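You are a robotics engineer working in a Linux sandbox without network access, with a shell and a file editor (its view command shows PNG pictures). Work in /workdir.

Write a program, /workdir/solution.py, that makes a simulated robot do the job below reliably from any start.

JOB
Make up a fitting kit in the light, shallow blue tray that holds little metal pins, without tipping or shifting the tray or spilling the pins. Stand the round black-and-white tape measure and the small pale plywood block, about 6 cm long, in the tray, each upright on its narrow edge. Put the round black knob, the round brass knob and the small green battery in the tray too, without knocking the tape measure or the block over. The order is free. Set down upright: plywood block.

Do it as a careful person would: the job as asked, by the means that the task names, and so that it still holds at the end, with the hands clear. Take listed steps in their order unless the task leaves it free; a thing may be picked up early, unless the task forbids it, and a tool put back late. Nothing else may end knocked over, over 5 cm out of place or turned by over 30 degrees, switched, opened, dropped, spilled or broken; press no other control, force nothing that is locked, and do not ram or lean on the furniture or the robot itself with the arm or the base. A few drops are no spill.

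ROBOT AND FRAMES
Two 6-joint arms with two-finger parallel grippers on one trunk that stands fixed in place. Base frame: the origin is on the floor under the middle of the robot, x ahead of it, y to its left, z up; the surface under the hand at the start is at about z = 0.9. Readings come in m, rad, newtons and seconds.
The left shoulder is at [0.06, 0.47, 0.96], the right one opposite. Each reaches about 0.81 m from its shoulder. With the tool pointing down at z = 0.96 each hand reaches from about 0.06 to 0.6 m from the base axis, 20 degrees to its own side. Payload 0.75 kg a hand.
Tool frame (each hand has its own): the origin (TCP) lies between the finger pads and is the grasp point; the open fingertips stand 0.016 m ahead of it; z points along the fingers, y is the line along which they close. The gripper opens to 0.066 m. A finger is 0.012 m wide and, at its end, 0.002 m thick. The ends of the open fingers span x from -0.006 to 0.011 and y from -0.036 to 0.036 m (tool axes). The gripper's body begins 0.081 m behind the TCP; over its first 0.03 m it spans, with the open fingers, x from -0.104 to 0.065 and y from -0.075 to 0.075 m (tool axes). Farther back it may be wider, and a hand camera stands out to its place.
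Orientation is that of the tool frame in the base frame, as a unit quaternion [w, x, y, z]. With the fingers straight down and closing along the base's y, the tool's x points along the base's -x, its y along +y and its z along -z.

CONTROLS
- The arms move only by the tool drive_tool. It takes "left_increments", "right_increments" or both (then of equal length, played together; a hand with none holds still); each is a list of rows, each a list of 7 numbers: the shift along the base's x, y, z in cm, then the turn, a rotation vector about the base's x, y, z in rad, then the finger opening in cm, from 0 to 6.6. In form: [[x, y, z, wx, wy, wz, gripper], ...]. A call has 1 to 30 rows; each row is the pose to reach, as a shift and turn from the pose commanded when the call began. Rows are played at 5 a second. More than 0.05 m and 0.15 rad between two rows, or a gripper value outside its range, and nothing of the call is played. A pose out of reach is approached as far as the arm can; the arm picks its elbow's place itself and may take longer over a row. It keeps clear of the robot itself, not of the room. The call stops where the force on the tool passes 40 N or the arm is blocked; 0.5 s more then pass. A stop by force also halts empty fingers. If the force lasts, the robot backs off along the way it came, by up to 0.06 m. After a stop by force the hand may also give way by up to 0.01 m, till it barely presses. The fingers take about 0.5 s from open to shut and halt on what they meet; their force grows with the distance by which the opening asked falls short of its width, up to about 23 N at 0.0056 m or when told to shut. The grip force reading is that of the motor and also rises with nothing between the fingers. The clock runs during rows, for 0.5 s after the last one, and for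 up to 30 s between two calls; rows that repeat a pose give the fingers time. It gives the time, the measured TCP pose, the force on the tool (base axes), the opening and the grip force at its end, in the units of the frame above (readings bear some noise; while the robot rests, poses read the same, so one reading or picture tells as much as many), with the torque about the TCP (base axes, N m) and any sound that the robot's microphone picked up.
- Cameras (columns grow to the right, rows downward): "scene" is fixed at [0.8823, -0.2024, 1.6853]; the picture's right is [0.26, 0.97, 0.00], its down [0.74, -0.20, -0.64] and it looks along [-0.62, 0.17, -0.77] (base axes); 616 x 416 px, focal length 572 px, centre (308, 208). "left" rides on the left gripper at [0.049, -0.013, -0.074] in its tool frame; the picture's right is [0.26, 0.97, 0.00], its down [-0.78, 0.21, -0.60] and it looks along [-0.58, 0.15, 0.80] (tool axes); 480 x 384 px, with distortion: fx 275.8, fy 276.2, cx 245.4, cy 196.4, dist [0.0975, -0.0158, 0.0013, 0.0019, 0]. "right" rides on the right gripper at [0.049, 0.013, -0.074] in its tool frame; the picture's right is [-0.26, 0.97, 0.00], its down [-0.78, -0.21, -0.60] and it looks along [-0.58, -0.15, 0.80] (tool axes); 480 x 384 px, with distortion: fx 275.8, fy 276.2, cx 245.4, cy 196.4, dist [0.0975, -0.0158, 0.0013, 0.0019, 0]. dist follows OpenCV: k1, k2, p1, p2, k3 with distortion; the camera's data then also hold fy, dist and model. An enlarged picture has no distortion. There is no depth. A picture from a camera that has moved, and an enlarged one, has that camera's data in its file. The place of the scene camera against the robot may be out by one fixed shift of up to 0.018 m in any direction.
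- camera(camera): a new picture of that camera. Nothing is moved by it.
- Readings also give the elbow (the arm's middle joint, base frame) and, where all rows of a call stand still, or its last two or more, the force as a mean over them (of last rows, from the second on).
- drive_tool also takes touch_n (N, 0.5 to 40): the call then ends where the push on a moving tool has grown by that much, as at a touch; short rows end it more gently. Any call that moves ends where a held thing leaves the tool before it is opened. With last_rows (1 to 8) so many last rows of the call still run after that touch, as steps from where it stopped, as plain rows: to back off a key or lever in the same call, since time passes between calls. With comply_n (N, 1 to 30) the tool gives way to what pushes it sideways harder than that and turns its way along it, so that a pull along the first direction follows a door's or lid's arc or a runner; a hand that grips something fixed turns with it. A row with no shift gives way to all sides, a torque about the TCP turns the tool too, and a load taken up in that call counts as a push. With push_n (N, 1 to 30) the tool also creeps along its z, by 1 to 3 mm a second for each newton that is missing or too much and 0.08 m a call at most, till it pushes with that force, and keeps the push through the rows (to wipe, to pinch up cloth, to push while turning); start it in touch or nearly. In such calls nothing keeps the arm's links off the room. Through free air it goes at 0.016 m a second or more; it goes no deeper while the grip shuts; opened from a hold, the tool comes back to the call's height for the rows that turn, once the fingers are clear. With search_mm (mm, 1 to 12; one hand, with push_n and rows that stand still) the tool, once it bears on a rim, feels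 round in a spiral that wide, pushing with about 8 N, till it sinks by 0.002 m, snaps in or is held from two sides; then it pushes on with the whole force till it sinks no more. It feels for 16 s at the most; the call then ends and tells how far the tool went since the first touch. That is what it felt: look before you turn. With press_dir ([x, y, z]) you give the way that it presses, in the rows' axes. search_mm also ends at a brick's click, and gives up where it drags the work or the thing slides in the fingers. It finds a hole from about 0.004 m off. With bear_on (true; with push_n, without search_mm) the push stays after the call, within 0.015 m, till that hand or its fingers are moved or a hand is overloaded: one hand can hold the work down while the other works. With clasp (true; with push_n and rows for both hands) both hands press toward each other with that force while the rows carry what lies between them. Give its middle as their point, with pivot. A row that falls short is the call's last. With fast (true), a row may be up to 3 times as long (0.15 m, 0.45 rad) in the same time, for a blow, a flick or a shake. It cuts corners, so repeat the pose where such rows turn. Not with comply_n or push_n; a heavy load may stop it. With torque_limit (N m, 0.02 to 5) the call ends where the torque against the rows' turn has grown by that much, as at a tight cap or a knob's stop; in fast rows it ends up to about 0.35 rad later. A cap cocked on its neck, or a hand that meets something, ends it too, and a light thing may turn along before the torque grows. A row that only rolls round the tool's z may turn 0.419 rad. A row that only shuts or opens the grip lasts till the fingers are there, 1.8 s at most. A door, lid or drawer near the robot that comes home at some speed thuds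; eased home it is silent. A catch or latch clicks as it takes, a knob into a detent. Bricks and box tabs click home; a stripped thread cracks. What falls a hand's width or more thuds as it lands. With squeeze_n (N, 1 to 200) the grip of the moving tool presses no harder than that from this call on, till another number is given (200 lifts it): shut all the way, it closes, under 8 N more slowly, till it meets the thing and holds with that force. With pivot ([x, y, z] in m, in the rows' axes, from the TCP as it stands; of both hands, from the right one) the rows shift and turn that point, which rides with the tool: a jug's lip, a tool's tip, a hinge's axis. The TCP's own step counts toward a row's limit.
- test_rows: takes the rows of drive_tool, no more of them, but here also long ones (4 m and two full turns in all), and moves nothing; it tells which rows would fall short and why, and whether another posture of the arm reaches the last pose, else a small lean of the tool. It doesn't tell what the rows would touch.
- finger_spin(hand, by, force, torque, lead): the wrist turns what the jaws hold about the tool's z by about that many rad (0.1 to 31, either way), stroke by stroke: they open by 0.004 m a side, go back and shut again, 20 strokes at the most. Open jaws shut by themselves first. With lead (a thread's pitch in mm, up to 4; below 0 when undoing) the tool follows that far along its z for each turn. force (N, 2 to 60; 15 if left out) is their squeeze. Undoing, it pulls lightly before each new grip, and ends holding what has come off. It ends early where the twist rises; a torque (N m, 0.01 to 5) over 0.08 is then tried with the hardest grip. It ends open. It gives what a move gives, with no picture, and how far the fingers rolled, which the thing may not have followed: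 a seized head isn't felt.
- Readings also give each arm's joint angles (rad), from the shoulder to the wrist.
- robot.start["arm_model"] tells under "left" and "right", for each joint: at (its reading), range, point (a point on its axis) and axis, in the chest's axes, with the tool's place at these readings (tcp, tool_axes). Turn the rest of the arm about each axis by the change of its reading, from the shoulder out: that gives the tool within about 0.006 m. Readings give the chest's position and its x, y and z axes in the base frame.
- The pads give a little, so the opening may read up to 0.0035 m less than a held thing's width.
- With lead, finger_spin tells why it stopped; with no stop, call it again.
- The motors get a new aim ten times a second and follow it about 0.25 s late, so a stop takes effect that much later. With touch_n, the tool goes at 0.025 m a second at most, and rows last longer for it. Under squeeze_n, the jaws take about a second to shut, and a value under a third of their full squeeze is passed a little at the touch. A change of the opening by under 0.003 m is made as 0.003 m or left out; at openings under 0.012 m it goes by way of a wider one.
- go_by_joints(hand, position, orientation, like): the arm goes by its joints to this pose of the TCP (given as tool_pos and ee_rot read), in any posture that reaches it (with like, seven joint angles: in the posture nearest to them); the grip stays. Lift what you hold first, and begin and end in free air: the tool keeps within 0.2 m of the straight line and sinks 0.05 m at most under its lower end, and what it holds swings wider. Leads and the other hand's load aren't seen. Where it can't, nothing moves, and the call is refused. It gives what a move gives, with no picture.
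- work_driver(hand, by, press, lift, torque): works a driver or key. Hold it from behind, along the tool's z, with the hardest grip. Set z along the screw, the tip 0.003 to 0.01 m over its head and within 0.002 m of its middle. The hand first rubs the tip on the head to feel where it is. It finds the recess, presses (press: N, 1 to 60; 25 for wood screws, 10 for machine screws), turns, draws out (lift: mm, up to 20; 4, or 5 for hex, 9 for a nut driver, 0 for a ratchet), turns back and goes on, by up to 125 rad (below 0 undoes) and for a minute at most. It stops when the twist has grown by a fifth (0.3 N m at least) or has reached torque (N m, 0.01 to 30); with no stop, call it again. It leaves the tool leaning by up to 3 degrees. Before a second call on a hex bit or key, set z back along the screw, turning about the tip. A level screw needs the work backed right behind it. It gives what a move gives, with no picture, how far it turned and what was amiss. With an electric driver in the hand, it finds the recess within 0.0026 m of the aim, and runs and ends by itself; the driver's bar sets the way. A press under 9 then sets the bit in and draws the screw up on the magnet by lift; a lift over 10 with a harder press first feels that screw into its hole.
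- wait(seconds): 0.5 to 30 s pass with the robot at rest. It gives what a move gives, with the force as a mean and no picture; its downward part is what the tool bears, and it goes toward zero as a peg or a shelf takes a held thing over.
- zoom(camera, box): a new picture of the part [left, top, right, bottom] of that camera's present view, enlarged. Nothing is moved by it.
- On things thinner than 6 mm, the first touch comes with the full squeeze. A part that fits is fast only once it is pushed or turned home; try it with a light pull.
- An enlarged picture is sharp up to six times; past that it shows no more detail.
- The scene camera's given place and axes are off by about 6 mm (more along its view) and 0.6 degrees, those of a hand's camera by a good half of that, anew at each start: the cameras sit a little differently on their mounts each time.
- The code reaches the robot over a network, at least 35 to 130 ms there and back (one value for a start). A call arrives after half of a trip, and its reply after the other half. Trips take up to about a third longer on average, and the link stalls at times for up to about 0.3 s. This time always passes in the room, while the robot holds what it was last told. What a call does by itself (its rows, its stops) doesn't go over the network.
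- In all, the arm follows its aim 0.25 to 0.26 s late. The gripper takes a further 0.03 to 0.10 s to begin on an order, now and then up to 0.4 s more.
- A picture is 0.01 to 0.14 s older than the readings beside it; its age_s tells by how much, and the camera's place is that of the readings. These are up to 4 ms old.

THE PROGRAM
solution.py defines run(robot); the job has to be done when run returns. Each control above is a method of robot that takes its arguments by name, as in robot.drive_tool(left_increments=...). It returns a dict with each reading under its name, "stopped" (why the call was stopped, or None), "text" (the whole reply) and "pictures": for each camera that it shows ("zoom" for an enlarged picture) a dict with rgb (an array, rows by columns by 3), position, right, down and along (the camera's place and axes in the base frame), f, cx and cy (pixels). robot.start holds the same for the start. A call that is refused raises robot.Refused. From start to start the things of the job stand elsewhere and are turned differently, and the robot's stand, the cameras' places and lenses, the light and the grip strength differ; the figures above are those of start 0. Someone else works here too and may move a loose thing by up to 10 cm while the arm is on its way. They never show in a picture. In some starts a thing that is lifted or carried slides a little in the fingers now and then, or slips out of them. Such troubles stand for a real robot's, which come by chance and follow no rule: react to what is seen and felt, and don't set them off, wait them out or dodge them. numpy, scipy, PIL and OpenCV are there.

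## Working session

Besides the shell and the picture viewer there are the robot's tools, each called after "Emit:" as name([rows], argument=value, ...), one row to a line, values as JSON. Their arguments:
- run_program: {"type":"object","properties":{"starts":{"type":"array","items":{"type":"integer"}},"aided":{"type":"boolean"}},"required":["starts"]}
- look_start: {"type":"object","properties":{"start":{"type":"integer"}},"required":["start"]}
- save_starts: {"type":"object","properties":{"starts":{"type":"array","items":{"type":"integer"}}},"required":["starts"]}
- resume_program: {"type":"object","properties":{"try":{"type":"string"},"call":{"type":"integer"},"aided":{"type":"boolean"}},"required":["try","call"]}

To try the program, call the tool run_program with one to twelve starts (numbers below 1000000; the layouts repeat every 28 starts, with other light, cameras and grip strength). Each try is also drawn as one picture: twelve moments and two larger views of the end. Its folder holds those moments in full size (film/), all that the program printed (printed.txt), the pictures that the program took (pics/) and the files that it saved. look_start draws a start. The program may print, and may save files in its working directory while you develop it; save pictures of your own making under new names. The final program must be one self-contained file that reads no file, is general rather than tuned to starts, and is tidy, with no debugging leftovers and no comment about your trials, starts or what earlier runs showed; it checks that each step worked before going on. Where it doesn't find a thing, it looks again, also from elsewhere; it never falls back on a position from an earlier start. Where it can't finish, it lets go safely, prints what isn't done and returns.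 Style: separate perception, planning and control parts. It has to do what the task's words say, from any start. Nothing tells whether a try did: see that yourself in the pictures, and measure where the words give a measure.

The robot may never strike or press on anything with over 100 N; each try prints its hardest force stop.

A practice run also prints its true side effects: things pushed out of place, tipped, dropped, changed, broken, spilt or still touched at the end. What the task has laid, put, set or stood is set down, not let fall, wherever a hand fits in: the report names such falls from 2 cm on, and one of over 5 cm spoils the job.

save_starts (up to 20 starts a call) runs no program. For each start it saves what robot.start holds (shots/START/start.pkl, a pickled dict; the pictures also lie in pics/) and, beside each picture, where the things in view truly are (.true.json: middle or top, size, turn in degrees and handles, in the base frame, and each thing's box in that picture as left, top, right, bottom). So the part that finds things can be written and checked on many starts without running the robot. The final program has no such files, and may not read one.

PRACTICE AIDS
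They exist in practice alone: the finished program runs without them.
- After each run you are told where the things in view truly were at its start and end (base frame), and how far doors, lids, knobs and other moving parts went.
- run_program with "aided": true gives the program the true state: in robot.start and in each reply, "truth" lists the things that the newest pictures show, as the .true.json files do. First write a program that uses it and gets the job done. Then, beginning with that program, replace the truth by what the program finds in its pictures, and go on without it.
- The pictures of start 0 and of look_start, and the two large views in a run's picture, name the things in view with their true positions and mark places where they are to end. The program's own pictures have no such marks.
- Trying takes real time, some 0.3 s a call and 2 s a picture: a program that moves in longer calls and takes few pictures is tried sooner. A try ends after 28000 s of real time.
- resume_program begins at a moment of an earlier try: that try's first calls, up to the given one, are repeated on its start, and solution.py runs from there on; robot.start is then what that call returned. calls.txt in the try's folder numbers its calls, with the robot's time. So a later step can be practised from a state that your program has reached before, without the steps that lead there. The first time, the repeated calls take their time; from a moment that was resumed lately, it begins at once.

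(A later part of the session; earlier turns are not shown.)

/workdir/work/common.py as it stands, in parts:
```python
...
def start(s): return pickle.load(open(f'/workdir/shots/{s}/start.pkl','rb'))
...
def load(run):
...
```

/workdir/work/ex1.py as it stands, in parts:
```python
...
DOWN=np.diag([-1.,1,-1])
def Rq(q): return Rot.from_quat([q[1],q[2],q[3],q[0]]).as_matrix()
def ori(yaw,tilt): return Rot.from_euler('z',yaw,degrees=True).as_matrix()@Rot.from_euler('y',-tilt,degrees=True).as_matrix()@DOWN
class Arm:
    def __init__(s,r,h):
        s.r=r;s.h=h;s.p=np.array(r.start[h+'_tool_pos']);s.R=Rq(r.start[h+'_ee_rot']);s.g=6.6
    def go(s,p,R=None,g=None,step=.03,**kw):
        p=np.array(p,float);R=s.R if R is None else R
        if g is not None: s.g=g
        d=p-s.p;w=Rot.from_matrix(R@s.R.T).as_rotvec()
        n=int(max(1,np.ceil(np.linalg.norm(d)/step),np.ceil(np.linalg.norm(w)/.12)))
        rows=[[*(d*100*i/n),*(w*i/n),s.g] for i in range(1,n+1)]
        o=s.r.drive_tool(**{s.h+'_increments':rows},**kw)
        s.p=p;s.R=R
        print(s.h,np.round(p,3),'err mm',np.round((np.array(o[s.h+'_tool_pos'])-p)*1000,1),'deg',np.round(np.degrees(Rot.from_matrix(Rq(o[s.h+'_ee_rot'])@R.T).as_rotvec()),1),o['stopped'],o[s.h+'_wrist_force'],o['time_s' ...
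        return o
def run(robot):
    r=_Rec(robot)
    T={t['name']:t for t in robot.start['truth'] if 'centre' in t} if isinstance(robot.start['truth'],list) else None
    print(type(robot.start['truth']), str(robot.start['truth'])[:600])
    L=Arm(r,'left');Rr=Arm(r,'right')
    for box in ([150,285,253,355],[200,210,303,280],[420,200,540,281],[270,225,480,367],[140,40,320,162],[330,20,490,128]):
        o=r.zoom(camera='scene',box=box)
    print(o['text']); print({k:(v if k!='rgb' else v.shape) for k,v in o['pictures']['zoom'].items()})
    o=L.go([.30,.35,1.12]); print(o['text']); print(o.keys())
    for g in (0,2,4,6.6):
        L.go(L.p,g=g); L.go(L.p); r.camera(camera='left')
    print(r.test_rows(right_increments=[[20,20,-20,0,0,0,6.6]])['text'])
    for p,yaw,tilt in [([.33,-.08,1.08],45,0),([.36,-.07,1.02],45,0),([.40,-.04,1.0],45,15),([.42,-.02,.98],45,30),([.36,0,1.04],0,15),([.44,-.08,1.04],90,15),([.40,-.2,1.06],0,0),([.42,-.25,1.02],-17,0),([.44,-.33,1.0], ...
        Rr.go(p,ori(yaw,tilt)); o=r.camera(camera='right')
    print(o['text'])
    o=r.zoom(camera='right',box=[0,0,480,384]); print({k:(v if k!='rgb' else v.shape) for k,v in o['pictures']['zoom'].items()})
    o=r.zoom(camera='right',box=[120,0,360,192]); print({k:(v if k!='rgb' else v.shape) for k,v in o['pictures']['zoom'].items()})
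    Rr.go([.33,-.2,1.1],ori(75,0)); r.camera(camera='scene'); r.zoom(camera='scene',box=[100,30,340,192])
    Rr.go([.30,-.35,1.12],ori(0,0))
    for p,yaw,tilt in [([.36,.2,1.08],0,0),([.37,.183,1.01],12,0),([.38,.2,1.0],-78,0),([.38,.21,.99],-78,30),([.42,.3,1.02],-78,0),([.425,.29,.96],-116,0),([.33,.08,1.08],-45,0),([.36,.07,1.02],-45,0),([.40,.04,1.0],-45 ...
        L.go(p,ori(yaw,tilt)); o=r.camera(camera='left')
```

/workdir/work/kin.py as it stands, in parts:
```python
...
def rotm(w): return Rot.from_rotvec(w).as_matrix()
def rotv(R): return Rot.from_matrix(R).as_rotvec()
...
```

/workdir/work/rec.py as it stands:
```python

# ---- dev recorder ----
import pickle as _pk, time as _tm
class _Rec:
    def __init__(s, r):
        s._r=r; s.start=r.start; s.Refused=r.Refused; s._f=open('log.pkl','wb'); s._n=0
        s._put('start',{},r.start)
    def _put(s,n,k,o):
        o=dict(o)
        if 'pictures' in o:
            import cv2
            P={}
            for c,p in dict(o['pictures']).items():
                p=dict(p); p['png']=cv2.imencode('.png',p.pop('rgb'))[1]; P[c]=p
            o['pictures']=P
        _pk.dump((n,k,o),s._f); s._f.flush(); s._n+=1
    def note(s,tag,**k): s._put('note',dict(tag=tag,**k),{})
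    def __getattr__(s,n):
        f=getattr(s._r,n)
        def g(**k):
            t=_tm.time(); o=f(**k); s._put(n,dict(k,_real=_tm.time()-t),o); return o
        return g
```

```bash
cd /workdir; python3 - <<'E'
s=open('work/ex1.py').read()
s=s[:s.index('def run(')]
s=s.replace("s.R=Rq(r.start[h+'_ee_rot'])","s.R=DOWN.copy()").replace("        print(s.h","        0 and print(s.h")
s+='''
def run(robot):
    r=_Rec(robot)
    L=Arm(r,'left');A=Arm(r,'right')
    A.go(A.p);A.go(A.p);r.wait(seconds=2)
    L.go([.30,.35,1.12])
    p=np.array([.40,-.10,1.0]);R=ori(45,15)
    A.go(p,R); r.wait(seconds=.5); r.wait(seconds=2); A.go(p); A.go(p)
    u=np.array([.68,.73,0]);v=np.array([-.73,.68,0]);z=np.array([0,0,1.])
    for d in (-z,u,v):
        for k in [1,2,3,4,5,6,5,4,3,2,1,0,-1,-2,-3,-4,0]:
            A.go(p+d*.003*k)
    A.go(p,g=0)
    for h in np.arange(.94,.895,-.003): A.go([.4,-.1,h])
    A.go(p)
    A.go([.4,-.1,.94])
    o=A.go([.4,-.1,.89],step=.004,touch_n=2); print(o['text'])
    o=r.drive_tool(right_increments=[[0,0,0,0,0,0,0]]); print(o['text'])
    o=r.drive_tool(right_increments=[[0,0,4,0,0,0,0],[0,0,8,0,0,0,0]]); print(o['text'])
    o=r.go_by_joints(hand='right',position=[.35,-.3,1.1],orientation=[0,0,1,0]); print(o['text'])
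    o=r.drive_tool(right_increments=[[0,0,0,0,0,0,0]]); print(o['text'])
'''
open('work/ex2.py','w').write(s)
E
cat work/ex2.py work/rec.py > solution.py
```

```text
(no output)
```

Emit:
run_program(starts=[0], aided=true)

```text
start 0: the program ran to its end; ended at 80 s after 83 calls; force stops 1, the hardest at 40 N; side effects: none; picture: runs/004_start0/film.png
truly, at the start (base frame, m): tape measure middle [0.443, -0.253, 0.933], turned 163.0 degrees; hardware tray top [0.456, 0.005, 0.903], turned -153.0 degrees; plywood sample middle [0.384, 0.183, 0.925], turned -168.0 degrees; fresh battery middle [0.423, 0.283, 0.908], turned -116.0 degrees; hardware tray middle [0.456, 0.005, 0.917], turned -151.0 degrees; black knob middle [0.317, -0.15, 0.916], turned 166.0 degrees; cabinet knob middle [0.464, -0.326, 0.916], turned 20.0 degrees; shelf pin middle [0.38, 0.014, 0.906], turned -125.0 degrees; shelf pin middle [0.411, 0.03, 0.906], turned -135.0 degrees; shelf pin middle [0.393, -0.01, 0.906], turned -151.0 degrees; shelf pin middle [0.442, 0.046, 0.906], turned -137.0 degrees; shelf pin middle [0.424, 0.005, 0.906], turned -127.0 degrees; shelf pin middle [0.454, 0.021, 0.906], turned -127.0 degrees; shelf pin middle [0.472, 0.062, 0.906], turned -157.0 degrees; shelf pin middle [0.485, 0.037, 0.906], turned -179.0 degrees; shelf pin middle [0.503, 0.077, 0.906], turned -175.0 degrees
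truly, at the end (base frame, m): tape measure middle [0.443, -0.253, 0.933], turned 163.0 degrees; hardware tray top [0.464, 0.014, 0.903], turned -152.0 degrees; plywood sample middle [0.384, 0.183, 0.925], turned -168.0 degrees; fresh battery middle [0.423, 0.283, 0.908], turned -116.0 degrees; hardware tray middle [0.464, 0.014, 0.917], turned -150.0 degrees; black knob middle [0.317, -0.15, 0.916], turned 166.0 degrees; cabinet knob middle [0.464, -0.326, 0.916], turned 20.0 degrees; drawer side middle [0.595, -0.39, 0.913], turned 91.0 degrees; shelf pin middle [0.4, -0.002, 0.906], turned -151.0 degrees; shelf pin middle [0.431, 0.014, 0.906], turned -127.0 degrees; shelf pin middle [0.387, 0.023, 0.906], turned -124.0 degrees; shelf pin middle [0.418, 0.039, 0.906], turned -134.0 degrees; shelf pin middle [0.462, 0.03, 0.906], turned -126.0 degrees; shelf pin middle [0.505, 0.021, 0.906], turned -155.0 degrees; shelf pin middle [0.479, 0.071, 0.906], turned -157.0 degrees; shelf pin middle [0.449, 0.055, 0.906], turned -136.0 degrees
truly, parts that move: wood screw slides from 0 (shut) to 14 (open) mm: 0 at the start, 0 to 0 on the way, 0 at the end
s: 77.5
left_tool_pos: [0.3005, 0.3492, 1.1235]
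left_ee_rot: [-0.003, -0.001, 1.0, -0.002]
left_wrist_force: [1.2, 0.5, 0.9]
left_wrist_torque: [0.11, 0.16, 0.04]
left_width: 0.0659
left_gripper_force: 0.1
left_joint angles: [0.459, -0.274, 0.0, 1.649, 0.007, 1.772, 0.463]
left_elbow: [0.0379, 0.4811, 1.2648]
right_tool_pos: [0.4065, -0.0968, 1.0365]
right_ee_rot: [0.143, -0.378, 0.913, 0.06]
right_wrist_force: [-0.7, -0.6, -9.6]
right_wrist_torque: [0.18, -0.33, -0.02]
right_width: 0.0
right_gripper_force: 0.1
right_joint angles: [0.826, 0.309, 0.0, 1.265, -0.01, 1.255, 0.042]
right_elbow: [0.1599, -0.3609, 1.228]
right joints allow a turn about the tool's z of: [2.967, -2.967]
chest position: [0.0001, 0.0, 0.9601]
chest axes: [[1.0, 0.0, 0.0], [0.0, 1.0, 0.0], [0.0, 0.0, 1.0]]
stops so far: 1, the hardest at 40 N
time_s: 78.7
left_tool_pos: [0.3006, 0.3492, 1.1235]
left_ee_rot: [-0.003, -0.001, 1.0, -0.002]
left_wrist_force: [0.7, -0.8, 0.0]
left_wrist_torque: [0.11, 0.14, 0.04]
left_width: 0.0659
left_gripper_force: 0.1
left_joint angles: [0.459, -0.274, 0.0, 1.649, 0.007, 1.772, 0.463]
left_elbow: [0.0379, 0.4811, 1.2648]
right_tool_pos: [0.3555, -0.2955, 1.0895]
right_ee_rot: [-0.01, -0.004, 1.0, -0.007]
right_wrist_force: [14.2, 8.5, 6.7]
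right_wrist_torque: [0.14, -0.39, 0.03]
right_width: 0.0
right_gripper_force: 0.2
right_joint angles: [0.534, -0.035, 0.0, 1.513, -0.002, 1.686, 0.524]
right_elbow: [0.1019, -0.445, 1.262]
chest position: [0.0001, 0.0, 0.9601]
chest axes: [[1.0, 0.0, 0.0], [0.0, 1.0, 0.0], [0.0, 0.0, 1.0]]
stops so far: 1, the hardest at 40 N
time_s: 79.5
left_tool_pos: [0.3006, 0.3492, 1.1235]
left_ee_rot: [-0.003, -0.001, 1.0, -0.002]
left_wrist_force: [0.2, 0.0, 1.2]
left_mean force: [0.29, -0.11, 0.72]
left_wrist_torque: [0.07, 0.11, 0.05]
left_width: 0.0659
left_gripper_force: 0.1
left_joint angles: [0.459, -0.274, 0.0, 1.649, 0.007, 1.772, 0.463]
left_elbow: [0.0379, 0.4811, 1.2648]
right_tool_pos: [0.3546, -0.2965, 1.0895]
right_ee_rot: [-0.011, -0.004, 1.0, -0.008]
right_wrist_force: [14.6, 9.3, 5.0]
right_mean force: [14.39, 9.48, 5.87]
right_wrist_torque: [0.19, -0.42, -0.01]
right_width: 0.0
right_gripper_force: 0.1
right_joint angles: [0.532, -0.035, 0.0, 1.515, -0.002, 1.689, 0.525]
right_elbow: [0.1019, -0.445, 1.262]
right joints allow a turn about the tool's z of: [2.443, -3.491]
chest position: [0.0001, 0.0, 0.9601]
chest axes: [[1.0, 0.0, 0.0], [0.0, 1.0, 0.0], [0.0, 0.0, 1.0]]
stops so far: 1, the hardest at 40 N
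```

```bash
cd /workdir/work; python3 -c "
from common import *; from kin import *
np.set_printoptions(linewidth=220,suppress=True,precision=1)
L=load('004'); st=L[0][2]
h='right'
K=Kin(st,h); q0=K.at.copy(); p=np.array(st[h+'_tool_pos']); R=np.diag([-1.,1,-1])
B=np.array([[.68,.73,0],[-.73,.68,0],[0,0,1]]); c=np.array([.4,-.1,1])
for n,k,o in L[1:]:
    if h+'_increments' in k:
        r=np.array(k[h+'_increments'][-1]); p=p+r[:3]/100; R=rotm(r[3:6])@R
    a=np.array(o[h+'_tool_pos'])
    q=np.array(o[h+'_joint angles'])[IDX]; qc=K.ik(p,R,q)
    print(n[:2],o['time_s'],(B@(p-c)*1000).round().astype(int),B@(a-c)*1000,'dq',((q-q0)*1000).round().astype(int),'lag',((qc-q)*1000).round().astype(int),'F',(B@o[h+'_wrist_force']).round().astype(int),o['stopped'] or '')
    q0=q
"
```

```text
dr 0.8 [-121   15  155] [-121.1   15.4  155.4] dq [ 0  0  0  0  0 -1] lag [  1  -7  10  -2 -12   3] F [ 0 -1 -1] 
dr 1.7 [-121   15  155] [-121.1   15.4  155.4] dq [0 0 0 0 0 0] lag [  1  -7  10  -2 -12   3] F [ 0 -1  0] 
wa 4.3 [-121   15  155] [-121.1   15.4  155.5] dq [0 0 0 0 0 0] lag [  1  -7  10  -2 -12   3] F [0 0 0] 
dr 6.8 [-121   15  155] [-121.1   15.4  155.5] dq [0 0 0 0 0 0] lag [  1  -7  10  -2 -12   3] F [1 0 1] 
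dr 8.8 [0 0 0] [-4.6  0.3  5.8] dq [ -38  163  298  -12 -728 -816] lag [  2  15  -4  -4 -16  -1] F [5 1 8] 
wa 9.9 [0 0 0] [-4.4  0.2  4.9] dq [ 0  0  4  0 -5 -2] lag [  2  15  -8  -4 -11   1] F [4 1 7] 
wa 12.6 [0 0 0] [-4.6 -0.   3.8] dq [0 0 1 0 0 0] lag [  2  15  -9  -4 -11   1] F [1 1 6] 
dr 13.4 [0 0 0] [-4.6 -0.   3.5] dq [0 1 0 0 0 0] lag [  2  14  -9  -4 -11   1] F [0 1 5] 
dr 14.2 [0 0 0] [-4.4 -0.1  3.4] dq [0 0 0 0 0 0] lag [  2  14  -9  -4 -11   1] F [1 1 4] 
dr 15.0 [ 0  0 -3] [-4.   0.2  2.6] dq [ 0  0  2  2 -7 -4] lag [  2  15  -3  -6 -13   5] F [2 1 7] 
dr 15.8 [ 0  0 -6] [-3.1 -0.2 -0.1] dq [-4  4  5  5 -9 -8] lag [  6  13   1 -11 -13  13] F [5 0 8] 
dr 16.7 [ 0  0 -9] [-3.7 -0.2 -3.5] dq [  0   0  11   0 -10   0] lag [  6  14  -2 -11 -13  13] F [4 0 7] 
dr 17.5 [  0   0 -12] [-3.7  0.1 -6.2] dq [ 0  2  7  0 -7  0] lag [  6  14  -2 -11 -15  13] F [4 0 7] 
dr 18.4 [  0   0 -15] [-3.7 -0.1 -9.7] dq [  2   0  10   0 -12   0] lag [  4  15  -4 -11 -12  13] F [4 0 8] 
dr 19.2 [  0   0 -18] [ -2.6   0.  -11.9] dq [ 0  5  2  0 -6  0] lag [  4  12   2 -11 -16  13] F [4 1 8] 
dr 20.0 [  0   0 -15] [ -2.8   0.  -12.2] dq [-2  0  0  0 -1  0] lag [  6  10  -6 -11  -5  13] F [-3  0  2] 
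dr 20.8 [  0   0 -12] [ -4.4   0.1 -12.6] dq [ 0  0  0  0 10  0] lag [  6   9 -14 -11  -6  13] F [-16   0  -6] 
dr 21.6 [ 0  0 -9] [ -5.6  -0.2 -12.2] dq [ 0  0 -3  0  7  0] lag [  6   7 -18 -11  -4  13] F [-18   0  -7] 
dr 22.5 [ 0  0 -6] [-5.1  0.  -9.7] dq [ 0  0 -9  0  9  0] lag [  6   6 -17 -11  -3  13] F [-19   0  -6] 
dr 23.3 [ 0  0 -3] [-5.1 -0.2 -7.3] dq [ 0  0 -7  0 10  0] lag [  6   4 -19 -11  -4  13] F [-18   1  -7] 
dr 24.1 [0 0 0] [-4.4 -0.3 -3.4] dq [  0   0 -14   0  13   0] lag [  6   3 -13 -11  -8  13] F [-19   1  -8] 
dr 25.0 [0 0 3] [-5.  -0.2 -2.3] dq [ 0  0 -4  0  6  0] lag [  6   2 -17 -11  -4  12] F [-17   0  -8] 
dr 25.8 [0 0 6] [-4.3 -0.3  1.2] dq [  0   0 -12   0  13   0] lag [  6   1 -14 -11  -8  12] F [-17   0  -8] 
dr 26.6 [0 0 9] [-4.6 -0.5  3. ] dq [ 0  0 -7  0  7  0] lag [  6   0 -15 -11  -5  12] F [-15   0  -8] 
dr 27.5 [ 0  0 12] [-5.  -0.5  4.2] dq [ 0  0 -5  0  7  0] lag [  6  -1 -19 -11  -2  12] F [-15   0  -9] 
dr 28.3 [0 0 0] [-3.1 -0.5  0. ] dq [  0   0  16   0 -27   0] lag [  6   3  -1 -11 -14  13] F [9 0 7] 
dr 29.1 [3 0 0] [-3.2 -0.4 -0.6] dq [ 0  0  3  0 -1  0] lag [  5  14 -20 -11  -7  12] F [-14   0  -4] 
dr 29.9 [6 0 0] [ 0.3 -0.2  0.2] dq [  0  12 -19   0   5   0] lag [  5  13 -17 -11  -6  12] F [-21   0  -7] 
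dr 30.8 [9 0 0] [ 3.2 -0.2 -0.1] dq [  0  11 -16   0   5   0] lag [  5  12 -18 -11  -6  12] F [-22   0  -8] 
dr 31.7 [12  0  0] [ 6.5 -0.1 -0.4] dq [  0  12 -17   0   5   0] lag [  5  11 -18 -11  -5  12] F [-22   0  -8] 
dr 32.5 [15  0  0] [ 8.7 -0.2 -0.5] dq [  0   9 -14   0   6   0] lag [  5  13 -21 -11  -5  12] F [-22   1  -7] 
dr 33.3 [18  0  0] [12.2 -0.1 -0.6] dq [  0  12 -18   0   5   0] lag [  5  13 -21 -11  -3  12] F [-22   0  -7] 
dr 34.2 [15  0  0] [12.3 -0.2 -0.6] dq [ 0  0 -1  0  2  0] lag [  5   1  -2 -11 -12  12] F [6 0 6] 
dr 35.0 [12  0  0] [10.2 -0.2 -4.1] dq [ 0  0 10  0  0  0] lag [  5 -10   5 -11 -18  12] F [14  1  6] 
dr 35.8 [9 0 0] [ 7.3 -0.3 -9.7] dq [ 0  0 18  0 -7  0] lag [  5 -21   4 -11 -17  12] F [21  0  5] 
dr 36.7 [6 0 0] [  4.8  -0.3 -15.1] dq [ 0  0 17  0 -7  0] lag [  5 -31   4 -11 -15  12] F [24 -1  4] 
dr 37.5 [3 0 0] [  2.   -0.4 -15.3] dq [  0 -11  16   0  -6  -2] lag [  5 -31   4 -11 -15  14] F [25  1  4] 
dr 38.3 [0 0 0] [ -1.4  -0.5 -15.6] dq [  0 -12  19   0  -7   0] lag [  6 -30   1 -11 -14  15] F [26  0  4] 
dr 39.2 [-3  0  0] [ -4.4  -0.7 -14.7] dq [  0 -10  14   0  -3   0] lag [  6 -30   3 -11 -16  15] F [25  0  4] 
dr 40.0 [-6  0  0] [ -7.6  -0.6 -14.8] dq [  0 -11  17   2  -7   0] lag [  6 -30   2 -13 -14  15] F [24  0  4] 
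dr 40.8 [-9  0  0] [-10.2  -0.6 -14.6] dq [  0 -10  14   0  -5   0] lag [  6 -30   3 -13 -14  15] F [24 -1  4] 
dr 41.6 [-12   0   0] [-13.6  -0.4 -14.7] dq [  0 -13  18   0  -5   0] lag [  6 -28   1 -13 -14  15] F [24  0  4] 
dr 42.5 [0 0 0] [-6.3 -0.4  0. ] dq [  0   0 -42  -2  14   0] lag [  6  14 -20 -11  -8  15] F [-21  -1  -7] 
dr 43.3 [0 3 0] [-5.5  1.1  0.2] dq [ 4  2 -4  0  0  3] lag [  8  12 -16 -13  -7  19] F [-19  -1  -6] 
dr 44.1 [0 6 0] [-5.5  4.6  0.2] dq [7 0 0 0 0 9] lag [  8  13 -16 -15  -7  17] F [-20  -1  -7] 
dr 45.0 [0 9 0] [-5.6  7.5  0.1] dq [ 5  0 -1 -1  0  5] lag [  9  13 -16 -16  -7  19] F [-21  -1  -8] 
dr 45.8 [ 0 12  0] [-5.6 10.6  0.5] dq [ 9  0 -2 -2  1  9] lag [  7  13 -14 -15  -8  17] F [-20  -1  -8] 
dr 46.6 [ 0 15  0] [-5.3 13.   0.2] dq [ 5  2  0 -2  0  5] lag [  9  12 -15 -15  -7  19] F [-19  -2  -4] 
dr 47.4 [ 0 18  0] [-5.3 16.9  0.2] dq [ 9  0 -2 -2  0 11] lag [  6  12 -14 -15  -7  15] F [-17  -2  -6] 
dr 48.2 [ 0 15  0] [-5.1 16.4  0.3] dq [-2  2  0  0  0 -2] lag [  2  10 -13 -13  -7  10] F [-13  -1  -4] 
dr 49.1 [ 0 12  0] [-4.5 12.   0.4] dq [ -9   0  -2   0   0 -10] lag [  4   9 -10 -11  -8  13] F [-11  -1  -3] 
dr 49.9 [0 9 0] [-4.3  9.3  0.4] dq [-5  0  0  2  0 -7] lag [  2   9 -10 -12  -8  13] F [-8  0 -2] 
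dr 50.7 [0 6 0] [-4.4  6.9  0.2] dq [-5  0  0  2  0 -6] lag [  1   9  -9 -12  -8  12] F [-9  0 -2] 
dr 51.5 [0 3 0] [-4.1  3.2  0.1] dq [-9  1  0  2  2 -8] lag [  3   7  -9 -12 -10  13] F [-5  1  0] 
dr 52.4 [0 0 0] [-4.2  0.2  0.3] dq [-7  0 -1  1  0 -6] lag [  4   7  -8 -11 -11  12] F [-4  1  0] 
dr 53.2 [ 0 -3  0] [-4.  -2.5  0.1] dq [-5  0  0  2  0 -7] lag [  2   7  -8 -11 -11  11] F [-5  1  1] 
dr 54.0 [ 0 -6  0] [-4.1 -4.8  0.1] dq [-7  0  0  2  0 -7] lag [  2   7  -8 -11 -11  11] F [-5  1  1] 
dr 54.9 [ 0 -9  0] [-4.  -7.4 -0.1] dq [-5  0  0  0  0 -5] lag [  1   7  -8 -10 -11   9] F [-9  1 -2] 
dr 55.7 [  0 -12   0] [ -3.9 -10.6  -0.2] dq [-7  0  0  1  0 -7] lag [  1   7  -8  -9 -11   9] F [-5  2  1] 
dr 56.7 [0 0 0] [-3.9 -1.6 -0.2] dq [19  0  0 -1 -2 19] lag [  9   7  -8 -15  -9  19] F [-2  0  3] 
dr 57.9 [0 0 0] [-3.8 -0.4 -0.2] dq [ 3  0  0 -2  0  4] lag [  6   7  -8 -13  -9  15] F [-10  -1  -2] 
dr 59.1 [  0   0 -60] [ -0.7  -0.5 -46.9] dq [   0   28  122   -3 -169    0] lag [  6  20  11 -11 -22  17] F [12  0 19] 
dr 60.1 [  0   0 -63] [ -0.5  -0.6 -47. ] dq [  2  -3   7  -2 -11   2] lag [  4  26  10  -9 -19  15] F [12  0 20] 
dr 61.0 [  0   0 -66] [  0.3  -0.6 -46.8] dq [ 0 -2  2  0 -6  0] lag [  4  31  14  -9 -22  16] F [ 9  1 22] 
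dr 61.8 [  0   0 -69] [  0.5  -0.7 -46.9] dq [  0  -2   5   0 -11   0] lag [  4  36  14  -9 -20  16] F [10  0 25] 
dr 62.7 [  0   0 -72] [  1.   -0.8 -47.2] dq [ -2  -3   8  -2 -12   0] lag [  6  43  12  -8 -17  16] F [10  1 27] 
dr 63.5 [  0   0 -75] [  1.4  -1.  -47.3] dq [  2  -2   6  -2 -11   3] lag [  4  48  11  -6 -14  13] F [ 8  0 29] 
dr 64.4 [  0   0 -78] [  2.7  -1.  -47.3] dq [ 0 -2  1  0 -8  2] lag [  4  53  16  -6 -15  11] F [ 8  0 30] 
dr 65.2 [  0   0 -81] [  3.8  -1.3 -47.5] dq [  0   0   2  -1 -11   0] lag [  4  57  19  -5 -12  11] F [ 9 -1 34] 
dr 66.0 [  0   0 -84] [  4.6  -1.3 -47.7] dq [ 0  0  4  0 -9  2] lag [  4  60  20  -5 -12   9] F [10  0 36] 
dr 66.9 [  0   0 -87] [  5.3  -1.3 -47.7] dq [ 0 -1  3 -2 -8  0] lag [  4  65  22  -3 -13  10] F [10  0 38] 
dr 68.0 [  0   0 -90] [  6.5  -1.6 -47. ] dq [ 0 -2  2  0 -7  0] lag [  4  70  25  -3 -14  10] F [-9 -1 -2] stopped in row 1 (right hand): the force on the tool passed its limit at 40 N (the readings are from after the stop); the commanded pose is now the measured one
dr 68.8 [  0   0 -93] [  6.4  -1.5 -47. ] dq [0 0 0 0 0 0] lag [  4  74  29  -3 -22  10] F [-1  0  4] 
dr 69.6 [  0   0 -96] [  8.4  -1.9 -46.5] dq [  0   0   0   0 -11   0] lag [  4  78  34  -3 -20  10] F [ 7  0 11] 
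dr 70.4 [  0   0 -99] [  9.5  -1.8 -46.9] dq [ -2   0   5   0 -14   0] lag [  6  82  33  -3 -14  10] F [14  0 14] 
dr 71.3 [   0    0 -102] [ 10.   -1.9 -46.9] dq [ 2 -2  4 -2 -7  0] lag [  4  88  34  -2 -16  10] F [13  0 15] 
dr 72.7 [0 0 0] [ 8.9 -2.7 23.7] dq [  -2   -9 -238    2  304   -2] lag [  6   7  59  -1 -18   8] F [-1  0 -9] 
dr 73.9 [  0   0 -60] [  8.   -1.8 -21.8] dq [   0    0  157    2 -182   -2] lag [  6  48  43  -4 -18  12] F [16 -1  5] 
dr 75.6 [   0    0 -110] [  7.2  -1.7 -30. ] dq [  0   0  30   0 -36   2] lag [   6  108   96   -6 -124   13] F [-7  1 -4] stopped in row 5 (right hand): the force on the tool changed by as much as was asked; the commanded pose now lies on the row's line, as far along as the tool got
dr 76.4 [   0    0 -110] [  7.2  -1.7 -29.9] dq [0 0 0 0 0 0] lag [   6  108   96   -6 -124   13] F [ 1 -1 -1] 
dr 77.5 [  0   0 -30] [ 6.8 -2.6 36.5] dq [  -1  -10 -215    0  253    0] lag [   7   33  164   -4 -145    9] F [ -1   0 -10] 
go 78.7 [  0   0 -30] [-173.  -100.5   89.5] dq [-292 -344  248    8  431  482] lag [ 299  377  -84  -12 -576 -473] F [16 -5  7] 
dr 79.5 [  0   0 -30] [-174.3 -100.5   89.5] dq [-2  0  2  0  3  1] lag [ 301  377  -86  -12 -579 -474] F [17 -4  5] 
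```

```bash
cd /workdir/work; cat > pnp.py <<'E'
from common import *; from kin import *
from scipy.optimize import least_squares
from scipy import ndimage as ni
np.set_printoptions(linewidth=220,suppress=True,precision=1)
L=load('003'); st=L[0][2]
def proj(p,R,t,X):
    c=(X-t)@R; x=c[:,0]/c[:,2]; y=c[:,1]/c[:,2]
    if 'dist' in p:
        k1,k2,p1,p2,k3=p['dist']; r2=np.minimum(x*x+y*y,2.5); g=1+k1*r2+k2*r2*r2
        x,y=x*g+2*p1*x*y+p2*(r2+2*x*x),y*g+p1*(r2+2*y*y)+2*p2*x*y
    return np.c_[p['f']*x+p['cx'],p.get('fy',p['f'])*y+p['cy']]-.5
def campose(p): return Rot.from_matrix(np.c_[p['right'],p['down'],p['along']]).as_matrix(),np.array(p['position'])
def rr(a,b,r,z,n=5):
    return np.array([[sx*(a-r)+r*np.cos(t),sy*(b-r)+r*np.sin(t),z] for k,(sx,sy) in enumerate([(1,1),(-1,1),(-1,-1),(1,-1)]) for t in np.linspace(k*np.pi/2,(k+1)*np.pi/2,n)])
def tray(s): return np.vstack([rr(.1,.065,s[0],.035),rr(.1-s[1],.065-s[1],s[0],0)])
Ro=rotm([0,0,np.radians(-151)]); to=np.array([.456,.005,.9])
def meas(p,R,t,V,rng):
    im=p['rgb'].astype(float); F=ni.gaussian_filter(im[...,2]*1.2-im[...,0],.7); lum=im.max(2)
    X=V@Ro.T+to; c=(X-t)@R; h=cv2.convexHull((c[:,:2]/c[:,2:]).astype(np.float32),returnPoints=False)[:,0]
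    A=[];B=[];W=[]
    for a,b in zip(h,np.roll(h,-1)):
        n=int(np.linalg.norm(X[a]-X[b])/.003)+1
        for w in (np.arange(n)+.5)/n: A.append(a);B.append(b);W.append(w)
    A=np.array(A);B=np.array(B);W=np.array(W)[:,None]
    P=X[A]*(1-W)+X[B]*W; u=proj(p,R,t,P); d=proj(p,R,t,P+(X[B]-X[A])*1e-3)-u; d/=np.linalg.norm(d,axis=1)[:,None]; n=np.c_[d[:,1],-d[:,0]]
    s=np.arange(-rng,rng+1); U=u[:,None]+n[:,None]*s[None,:,None]
    f=ni.map_coordinates(F,[U[...,1],U[...,0]],order=1,mode='nearest'); g=-(f[:,2:]-f[:,:-2]); k=np.clip(g.argmax(1),1,g.shape[1]-2); i=np.arange(len(k))
    a,b,c=g[i,k-1],g[i,k],g[i,k+1]; off=s[1:-1][k]+np.clip(.5*(a-c)/np.minimum(a-2*b+c,-1e-6),-1,1)
    m=u+n*off[:,None]; o=m+n*4
    ok=(b>12)&(m[:,0]>4)&(m[:,1]>4)&(m[:,0]<im.shape[1]-5)&(m[:,1]<im.shape[0]-5)&(ni.map_coordinates(im[...,0],[o[:,1],o[:,0]],order=1)>70)&(ni.map_coordinates(F,[o[:,1],o[:,0]],order=1)<25)
    return A[ok],B[ok],W[ok],m[ok],n[ok]
def res(p,R,t,V,M):
    A,B,W,m,n=M; X=V@Ro.T+to; return ((proj(p,R,t,X[A]*(1-W)+X[B]*W)-m)*n).sum(1)
if __name__=='__main__':
  out=[]
  for i in [4,22,24,26,30,32,62,66,70,72,74,78,80]:
    o=L[i][2]; h,p=list(o['pictures'].items())[0]; R0,t0=campose(p); x=np.zeros(6); sh=np.array([.01,0.]); tc=np.array(o.get(h+'_tool_pos',L[i-1][2].get(h+'_tool_pos',t0)))
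    def pose(x): D=rotm(x[3:6]); return D@R0, tc+D@(t0-tc)+x[:3]
    for rng in (30,20,10,5,4):
        M=meas(p,*pose(x),tray(sh),rng)
        r=least_squares(lambda x:np.r_[res(p,*pose(x),tray(x[6:]),M),x[:3]/.01,x[3:6]/.1,(x[6:]-[.01,0])/(.0001 if rng>5 else .005)],np.r_[x,sh],loss='soft_l1',f_scale=.5,x_scale=.01); x=r.x[:6]; sh=r.x[6:]
    print(i,h,len(M[0]),'rms %.2f'%np.median(np.abs(r.fun)),x[:3]*1000,np.degrees(x[3:]),sh*1000,list(o)[:4])
E
python3 pnp.py
cat > lagfit.py <<'E'
from common import *; from kin import *
from scipy.optimize import least_squares
np.set_printoptions(linewidth=220,suppress=True,precision=1)
L=load('003'); st=L[0][2]
for h in ('left','right'):
    K=Kin(st,h); D=[(np.array(k[h+'_increments']),np.array(o[h+'_joint angles'])[IDX]) for n,k,o in L if n=='drive_tool' and h+'_increments' in k]
    def f(x,show=False):
        p,R=K.fk(K.at+x[:6]); E=[]
        for rows,q in D:
            r=rows[-1]; p1=p+r[:3]/100; R1=rotm(r[3:6])@R
            qc=K.ik(p1,R1,q+x[:6]); qb=K.ik(p+.6*r[:3]/100,rotm(.6*r[3:6])@R,qc); p,R=p1,R1
            w=np.abs(qc-qb)>.03
            E.append((qc-q-x[:6]-np.sign(qc-qb)*x[6:]*w)*np.where(w,1,[.5,.1,.1,.5,.3,.5]))
            if show: print((qc-q-x[:6])*1000,np.sign(qc-qb)*w)
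        return np.r_[np.ravel(E),x[:6]*.02]
    r=least_squares(f,np.zeros(12)); print(h,np.degrees(r.x[:6]),r.x[6:]*1000); f(r.x,True)
    for i in ([22,24,26,30,32] if h=='right' else [62,66,70,72,74,78,80]):
        q=np.array(L[i-1][2][h+'_joint angles'])[IDX]; a,A=K.fk(q); b,B=K.fk(q+r.x[:6]); print(i,(b-a)*1000,np.degrees(rotv(B@A.T)))
E
python3 lagfit.py
```

```text
4 zoom 253 rms 0.16 [ 22.5 -41.3  -5.4] [ 2.6  0.9 -0. ] [9.1 0.3] ['stopped', 'text', '2.93 times; it has an f, cx and cy of its own', 'truth']
22 right 220 rms 0.12 [ 0.   7.  -5.7] [-2.5 -5.1 -2.5] [9.7 1.1] ['stopped', 'text', 'taken', 'truth']
24 right 221 rms 0.13 [-0.2  6.2 -5.3] [-2.6 -5.1 -1.7] [8.8 0.4] ['stopped', 'text', 'taken', 'truth']
26 right 154 rms 0.14 [ 0.6  9.1 -3.1] [-2.6 -4.1 -0.9] [10.2 -0.6] ['stopped', 'text', 'taken', 'truth']
30 right 163 rms 0.13 [2.5 9.1 0.8] [-1.6 -4.9 -2.5] [9.1 0.1] ['stopped', 'text', 'taken', 'truth']
32 right 172 rms 0.09 [-1.8  7.1 -7.8] [-3.5 -3.2 -2.3] [9.6 1.8] ['stopped', 'text', 'taken', 'truth']
62 left 203 rms 0.16 [0.2 8.3 2. ] [ 1.  -1.   2.9] [9.2 2.2] ['stopped', 'text', 'taken', 'truth']
66 left 166 rms 0.11 [-5.2  7.6 -0.1] [ 0.9 -0.9  3.6] [14.2  1.6] ['stopped', 'text', 'taken', 'truth']
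70 left 130 rms 0.11 [1.8 1.9 4.3] [ 1.9 -0.8  3.4] [11.8  3.2] ['stopped', 'text', 'taken', 'truth']
72 left 102 rms 0.10 [ 5.7 40.  -2.4] [-5.6 -0.1 -2.5] [12.   0.4] ['stopped', 'text', 'taken', 'truth']
74 left 107 rms 0.10 [-0.8  4.9  1.7] [ 0.9 -0.3  2.9] [11.  -0.2] ['stopped', 'text', 'taken', 'truth']
78 left 198 rms 0.14 [-4.  -0.7  2.8] [ 1.2 -1.2  3.6] [8.2 0.2] ['stopped', 'text', 'taken', 'truth']
80 left 133 rms 0.13 [1.8 5.4 0.8] [1.3 0.3 3.2] [10.6  0.7] ['stopped', 'text', 'taken', 'truth']
left [ 0.6 -1.4  0.8  0.2 -0.7 -0.1] [ 2.7 13.4  9.2  4.5  7.1  5.4]
[ -7.7 -12.8   7.4   2.   11.5  -6.7] [-1. -1.  1.  0.  0. -1.]
[ -4.7 -11.8   3.4   2.    7.5  -4.7] [0. 0. 0. 0. 0. 0.]
[ -4.7 -11.8   3.4   2.    7.5  -4.7] [0. 0. 0. 0. 0. 0.]
[ -2.7 -11.8   3.4  -0.    7.5  -2.7] [0. 0. 0. 0. 0. 0.]
[-2.7 -9.8  1.4 -0.   7.5 -2.7] [0. 0. 0. 0. 0. 0.]
[-0.7 -9.8  1.4 -0.   7.5 -2.7] [0. 0. 0. 0. 0. 0.]
[-0.7 -9.8  1.4 -0.   7.5 -2.7] [0. 0. 0. 0. 0. 0.]
[-4.7 -9.8  0.4  2.   7.5 -4.7] [0. 0. 0. 0. 0. 0.]
[-4.7 -9.8  0.4  2.   7.5 -4.7] [0. 0. 0. 0. 0. 0.]
[  1.3  15.5 -10.3   1.   -4.3   0.6] [ 1.  1. -1.  0. -0.  1.]
[ 1.6 11.9  9.4 -1.8 -5.1  2.7] [ 0.  1.  1. -0. -1.  1.]
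[-2.  14.2  0.  -3.   7.3 -6.7] [-0.  0.  0.  0.  0. -1.]
[ -1.6 -19.9   6.6   8.   -1.2  -9.5] [-1. -1.  1.  1. -1. -1.]
[ -4.   14.1 -10.1 -10.5  12.9  -2.6] [-0.  1. -1. -1.  1.  0.]
[  6.7  17.2   4.3 -12.1  -1.3  -0.9] [ 0.  1.  1. -0. -1. -1.]
[ 2.1  9.2  2.  -1.2 -4.1  5.9] [ 1.  1. -1. -0.  1.  1.]
[ -3.4   5.1  21.3  -0.3 -12.5  -2.7] [-0.  1.  0.  0. -1. -0.]
[ -4.1 -15.6   8.8  -9.2  -8.6  -2.1] [-0. -0.  1. -0. -1. -0.]
[ -0.7 -34.1  11.4  -8.4 -11.5  -3.1] [ 0. -0.  1. -0. -1.  0.]
[ -0.6  16.9 -24.9  -3.6  16.    3.6] [ 1.  1. -1. -0.  1.  1.]
[ -4.2  11.   -9.9  -4.8   6.2 -12.2] [-1.  1. -1.  1.  1. -1.]
62 [-4.9 -2.6  6. ] [-1.  -0.9 -0.7]
66 [-4.3 -3.4  5.5] [-0.8 -1.1 -0.7]
70 [-6.1 -1.2  7.5] [-1.2 -0.6 -0.8]
72 [-5.8 -2.3  8. ] [-1.2 -0.6 -0.8]
74 [-5.9 -2.9  9.1] [-1.1 -0.6 -0.7]
78 [-6.1 -2.4  9.3] [-1.2 -0.4 -1. ]
80 [-5.8 -3.4  9.2] [-1.  -0.8 -0.6]
right [ 0.  -0.8 -0.3  0.1  0.  -0.5] [ 3.2 15.8 10.6  4.3  6.5  5.6]
[  1.4  10.1 -13.7   1.6  -2.3  -6.6] [ 1.  1. -1.  0. -0. -1.]
[ 0.2 14.   3.5  0.6 -5.9 -2.5] [-0.  1.  0.  0. -1. -0.]
[  0.6 -12.4   2.3  -6.2  -4.9  -1.2] [-0. -0.  1. -0. -1. -0.]
[  3.8 -36.   12.9  -5.2 -13.7   3.6] [ 0. -0.  1. -0. -1.  0.]
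[  4.8  10.5 -13.3  -2.6   9.7   4.8] [ 1.  1. -1. -0.  1.  1.]
[ -0.1  10.2 -10.2  -1.1   2.9  -4. ] [-1.  1. -1.  1.  1. -1.]
[ -3.7 -27.1   7.4  -3.3   5.9   5.2] [-1. -1.  1. -1.  1.  1.]
[  0.2 -24.8   7.3  -0.9  -2.8   8.3] [-1. -0.  1. -0. -1.  1.]
[ -0.3 -22.2   8.4   1.3  -2.8  -3.2] [-1. -0.  1.  0. -0. -1.]
[ -1.1 -23.1   5.4  -2.5  -0.1  -5.7] [-0. -0.  0. -0.  0. -1.]
[ -6.9 -16.8   7.7   8.1  -0.3  -8.9] [-1. -1.  1.  1. -1. -1.]
[ 2.5 13.5 -9.6 -3.   4.2  5.9] [ 1.  1. -1. -1.  1.  1.]
[  6.   12.5 -14.3  -3.2  -1.6   7.5] [ 1.  1. -1. -0. -0.  1.]
[-5.   7.6 11.3 -1.9 -7.4 -3.8] [-0.  0.  1.  0. -1. -0.]
[  4.2 -23.3  11.2 -11.6  -8.1   6.1] [ 1. -1.  1. -1. -1.  1.]
[ -0.1  15.7 -14.6   0.8  12.8  -2.8] [-1.  1. -1.  1.  1. -1.]
[ -8.  -19.9  15.5  -0.1   2.    4. ] [-1. -1.  1. -0.  0.  1.]
22 [-1.  -0.8  8. ] [ 0.9 -0.6  0.6]
24 [-0.5  0.1  8.5] [ 0.9 -0.6  0.6]
26 [-0.1  0.6  9.4] [ 0.8 -0.7  0.6]
30 [-0.7 -0.4  9.3] [ 0.8 -0.5  0.6]
32 [-0.8 -0.1  9.2] [ 0.7 -0.9  0.6]
```

```bash
cd /workdir/work; python3 -c "
from common import *; from kin import *
np.set_printoptions(linewidth=220,suppress=True,precision=2)
L=load('004'); st=L[0][2]
h='right'
K=Kin(st,h); p=np.array(st[h+'_tool_pos']); R=Rq(st[h+'_ee_rot'])
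D=[]
for n,k,o in L[1:62]:
    if h+'_increments' in k:
        r=np.array(k[h+'_increments'][-1]); p=p+r[:3]/100; R=rotm(r[3:6])@R
    q=np.array(o[h+'_joint angles'])[IDX]; qc=K.ik(p,R,q)
    D.append((q,qc-q,np.array(o[h+'_wrist_force']),np.array(o[h+'_wrist_torque'])))
D=D[5:]
for back in (0,.05,.095,.15,.2):
    T=[]
    for q,lag,F,M in D:
        a,B,P,A=K.fk(q,True); c=a-B[:,2]*back
        T.append(np.cross(A,c-P)@F+A@M)
    T=np.array(T); lag=np.array([d[1] for d in D])*1000
    print(back)
    for j in range(6):
        c=np.polyfit(T[:,j],lag[:,j],1); print('  ',j,c,np.std(lag[:,j]).round(2),np.std(lag[:,j]-np.polyval(c,T[:,j])).round(2),T[:,j].min().round(2),T[:,j].max().round(2))
X=np.array([np.r_[d[2],d[3],1] for d in D])
for j in range(6):
    c=np.linalg.lstsq(X,lag[:,j],rcond=None)[0]; print(j,c,np.std(lag[:,j]-X@c))
L=load('003'); st=L[0][2]
for h in ('left','right'):
    K=Kin(st,h); p=np.array(st[h+'_tool_pos']); R=Rq(st[h+'_ee_rot'])
    for n,k,o in L:
        if n=='drive_tool' and h+'_increments' in k:
            r=np.array(k[h+'_increments'][-1]); p=p+r[:3]/100; R=rotm(r[3:6])@R
            q=np.array(o[h+'_joint angles'])[IDX]; qc=K.ik(p,R,q)
            a,B,P,A=K.fk(q,True); c=a-B[:,2]*.2
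            print(((qc-q)*1000).round(),np.cross(A,c-P)@o[h+'_wrist_force']+A@o[h+'_wrist_torque'])
"
```

```text
0
   0 [-3.42  6.76] 2.03 1.64 -0.87 0.82
   1 [1.03 7.72] 14.2 14.04 -3.68 3.27
   2 [ -1.53 -14.47] 7.81 2.38 -6.92 7.31
   3 [ 10.75 -15.42] 2.49 2.19 -0.24 0.24
   4 [ 1.24 -1.16] 3.96 1.89 -4.72 4.31
   5 [-32.93  12.97] 4.0 3.94 -0.05 0.05
0.05
   0 [-3.52  6.76] 2.03 1.64 -0.84 0.8
   1 [-1.51  7.63] 14.2 14.01 -3.38 2.46
   2 [ -1.82 -14.53] 7.81 2.4 -5.63 6.16
   3 [ 12.49 -15.3 ] 2.49 2.27 -0.17 0.18
   4 [ 1.71 -1.19] 3.96 1.93 -3.43 3.13
   5 [-33.15  12.97] 4.0 3.94 -0.05 0.05
0.095
   0 [-3.6   6.76] 2.03 1.64 -0.81 0.78
   1 [-6.49  5.64] 14.2 11.46 -3.11 1.73
   2 [ -2.19 -14.61] 7.81 2.44 -4.46 5.14
   3 [ 11.36 -15.23] 2.49 2.39 -0.13 0.17
   4 [ 2.59 -1.25] 3.96 2.03 -2.26 2.07
   5 [-33.34  12.97] 4.0 3.94 -0.05 0.05
0.15
   0 [-3.72  6.77] 2.03 1.64 -0.78 0.75
   1 [-9.07  2.48] 14.2 4.79 -2.78 3.1
   2 [ -2.89 -14.78] 7.81 2.61 -3.11 3.88
   3 [ -4.69 -15.56] 2.49 2.48 -0.1 0.15
   4 [ 6.48 -1.43] 3.96 2.57 -0.84 0.77
   5 [-33.58  12.96] 4.0 3.94 -0.05 0.04
0.2
   0 [-3.83  6.77] 2.03 1.64 -0.75 0.73
   1 [-7.06  2.05] 14.2 2.41 -2.63 4.35
   2 [ -3.99 -15.11] 7.81 3.06 -2.25 2.74
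   3 [-17.63 -16.07] 2.49 2.27 -0.14 0.13
   4 [-9.39 -0.19] 3.96 1.63 -0.47 0.49
   5 [-33.8   12.96] 4.0 3.94 -0.05 0.04
0 [ 0.25 -0.15 -0.22  9.5  10.37 20.57  7.05] 1.3380288655970305
1 [ -0.24  -2.05   2.82  -2.86   2.16 -37.57   2.29] 1.9962542278935533
2 [  0.38   0.2    0.73   3.82  -5.85   9.58 -14.15] 2.2693708996931354
3 [ -0.75   0.62   0.15  -4.56  -2.9  -27.59 -15.83] 1.7650635240919303
4 [-0.4   0.25 -0.    5.98 -3.65 13.32 -0.56] 1.478194118006791
5 [ 1.17 -0.94 -0.34  2.46  1.16 54.05 13.73] 2.9346721337510324
[  4. -13.  22.  -9.  -8.   3.] [ 0.16  2.76 -2.05 -0.1  -0.24  0.03]
[  7. -12.  18.  -9. -12.   5.] [-0.19  2.86 -1.17  0.12  0.14 -0.05]
[  7. -12.  18.  -9. -12.   5.] [-0.19  2.56 -1.4   0.09  0.14 -0.03]
[  9. -12.  18. -11. -12.   7.] [ 0.02  2.96 -1.28 -0.14  0.12  0.03]
[  9. -10.  16. -11. -12.   7.] [ 0.21  2.89 -1.25 -0.13  0.16  0.04]
[ 11. -10.  16. -11. -12.   7.] [ 0.25  2.79 -1.37 -0.11  0.13  0.09]
[ 11. -10.  16. -11. -12.   7.] [ 0.39  3.05 -1.   -0.17  0.13  0.05]
[  7. -10.  15.  -9. -12.   5.] [ 0.11  2.19 -0.59  0.07 -0.03 -0.03]
[  7. -10.  15.  -9. -12.   5.] [ 0.08  2.47 -0.36  0.1   0.01 -0.06]
[  7.  20. -13.  -4.  -8.   6.] [-0.22 -2.25  2.2  -0.01  0.33 -0.01]
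[ 5. 20. -0. -2. -4.  7.] [-0.3  -2.26 -1.98  0.13  0.32 -0.02]
[ 10.   5.  16. -21. -27.   9.] [-0.01 -1.66 -1.88  0.1   0.34  0.02]
[ 13. -28.  22.  -5. -45.   8.] [ 0.12  3.66 -1.63 -0.11  0.28 -0.05]
[ 11.   3.   9. -27. -28.  15.] [ 0.09 -2.34  2.17  0.11 -0.33  0.02]
[ 16.   2.  28. -18. -53.  12.] [-0.2  -1.96 -1.9   0.1   0.4   0.02]
[ 10.   7.   3. -17. -12.  10.] [ 0.19 -1.9   1.82  0.11 -0.33 -0.04]
[  5.   6.  15. -16. -18.   5.] [ 0.53 -1.72 -1.54  0.11  0.39 -0.  ]
[  5. -14.   1. -25. -13.  13.] [ 0.25  2.26 -1.35  0.14  0.32  0.06]
[  8. -34.   5. -29. -16.  23.] [-0.23  4.48 -1.55  0.15  0.37  0.07]
[  1.  41. -80.  -2.  44.   1.] [-0.04 -2.2   0.92  0.13 -0.26 -0.04]
[  7.  -5.  11. -22. -30.  -4.] [ 0.36 -2.46  1.55 -0.15 -0.34  0.06]
[  5.  11. -20.  -9.  -4.  -6.] [-0.07 -1.75  2.11  0.08  0.19 -0.  ]
[  4.  19. -11. -10.  -4.   0.] [ 0.63 -1.86 -1.48 -0.1   0.41  0.04]
[  5.  -7. -14. -18.  -1.   6.] [ 0.28  1.54 -1.59  0.1   0.44  0.03]
[  8. -30.  -4. -22.  -9.  19.] [ 0.11  4.32 -1.52  0.06  0.39  0.04]
[  3.  29. -56.   0.  31.   2.] [-0.89 -1.83  1.   -0.06 -0.29 -0.01]
[  7.  -0.  -0. -17. -19.  -2.] [ 0.54 -1.93  1.85 -0.05 -0.35  0.02]
[ -1. -22.  -2.  -6.   8.   8.] [ 0.01  4.04 -1.65  0.08 -0.43  0.02]
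[  3. -18.  -5.  -1.  -0.  11.] [ 0.45  4.17 -1.45 -0.02  0.38 -0.04]
[  7. -16.  -1.  -7.  -4.   5.] [ 0.03  3.1  -2.15 -0.07  0.44 -0.  ]
[ 10. -30.  13. -17. -26.   7.] [ 0.45  3.31 -1.87  0.14  0.22  0.04]
[  5. -24.  15.   1. -34.  -4.] [ 0.29  3.33 -1.72 -0.08  0.39 -0.01]
[ 11.  16. -13. -12.  -0.  14.] [-0.2  -1.85  2.26  0.16 -0.42 -0.05]
[  5.  19. -24.  -2.  -1.   7.] [-0.63 -1.73  2.6   0.1   0.4  -0.03]
[-5. 17. -3. -1. -5. -4.] [ 0.26 -1.63 -1.85  0.1   0.4   0.05]
[ -0. -13.  -3.  -6.  -9.   7.] [-0.39  3.06 -2.02  0.13  0.43  0.05]
[  9.   8.  -5. -14.  -6.   3.] [ 0.03 -1.6   2.57 -0.1  -0.4   0.04]
[  1. -21.  22.  -7.  -7.  11.] [ 0.36  2.26 -2.07  0.09 -0.46 -0.05]
```

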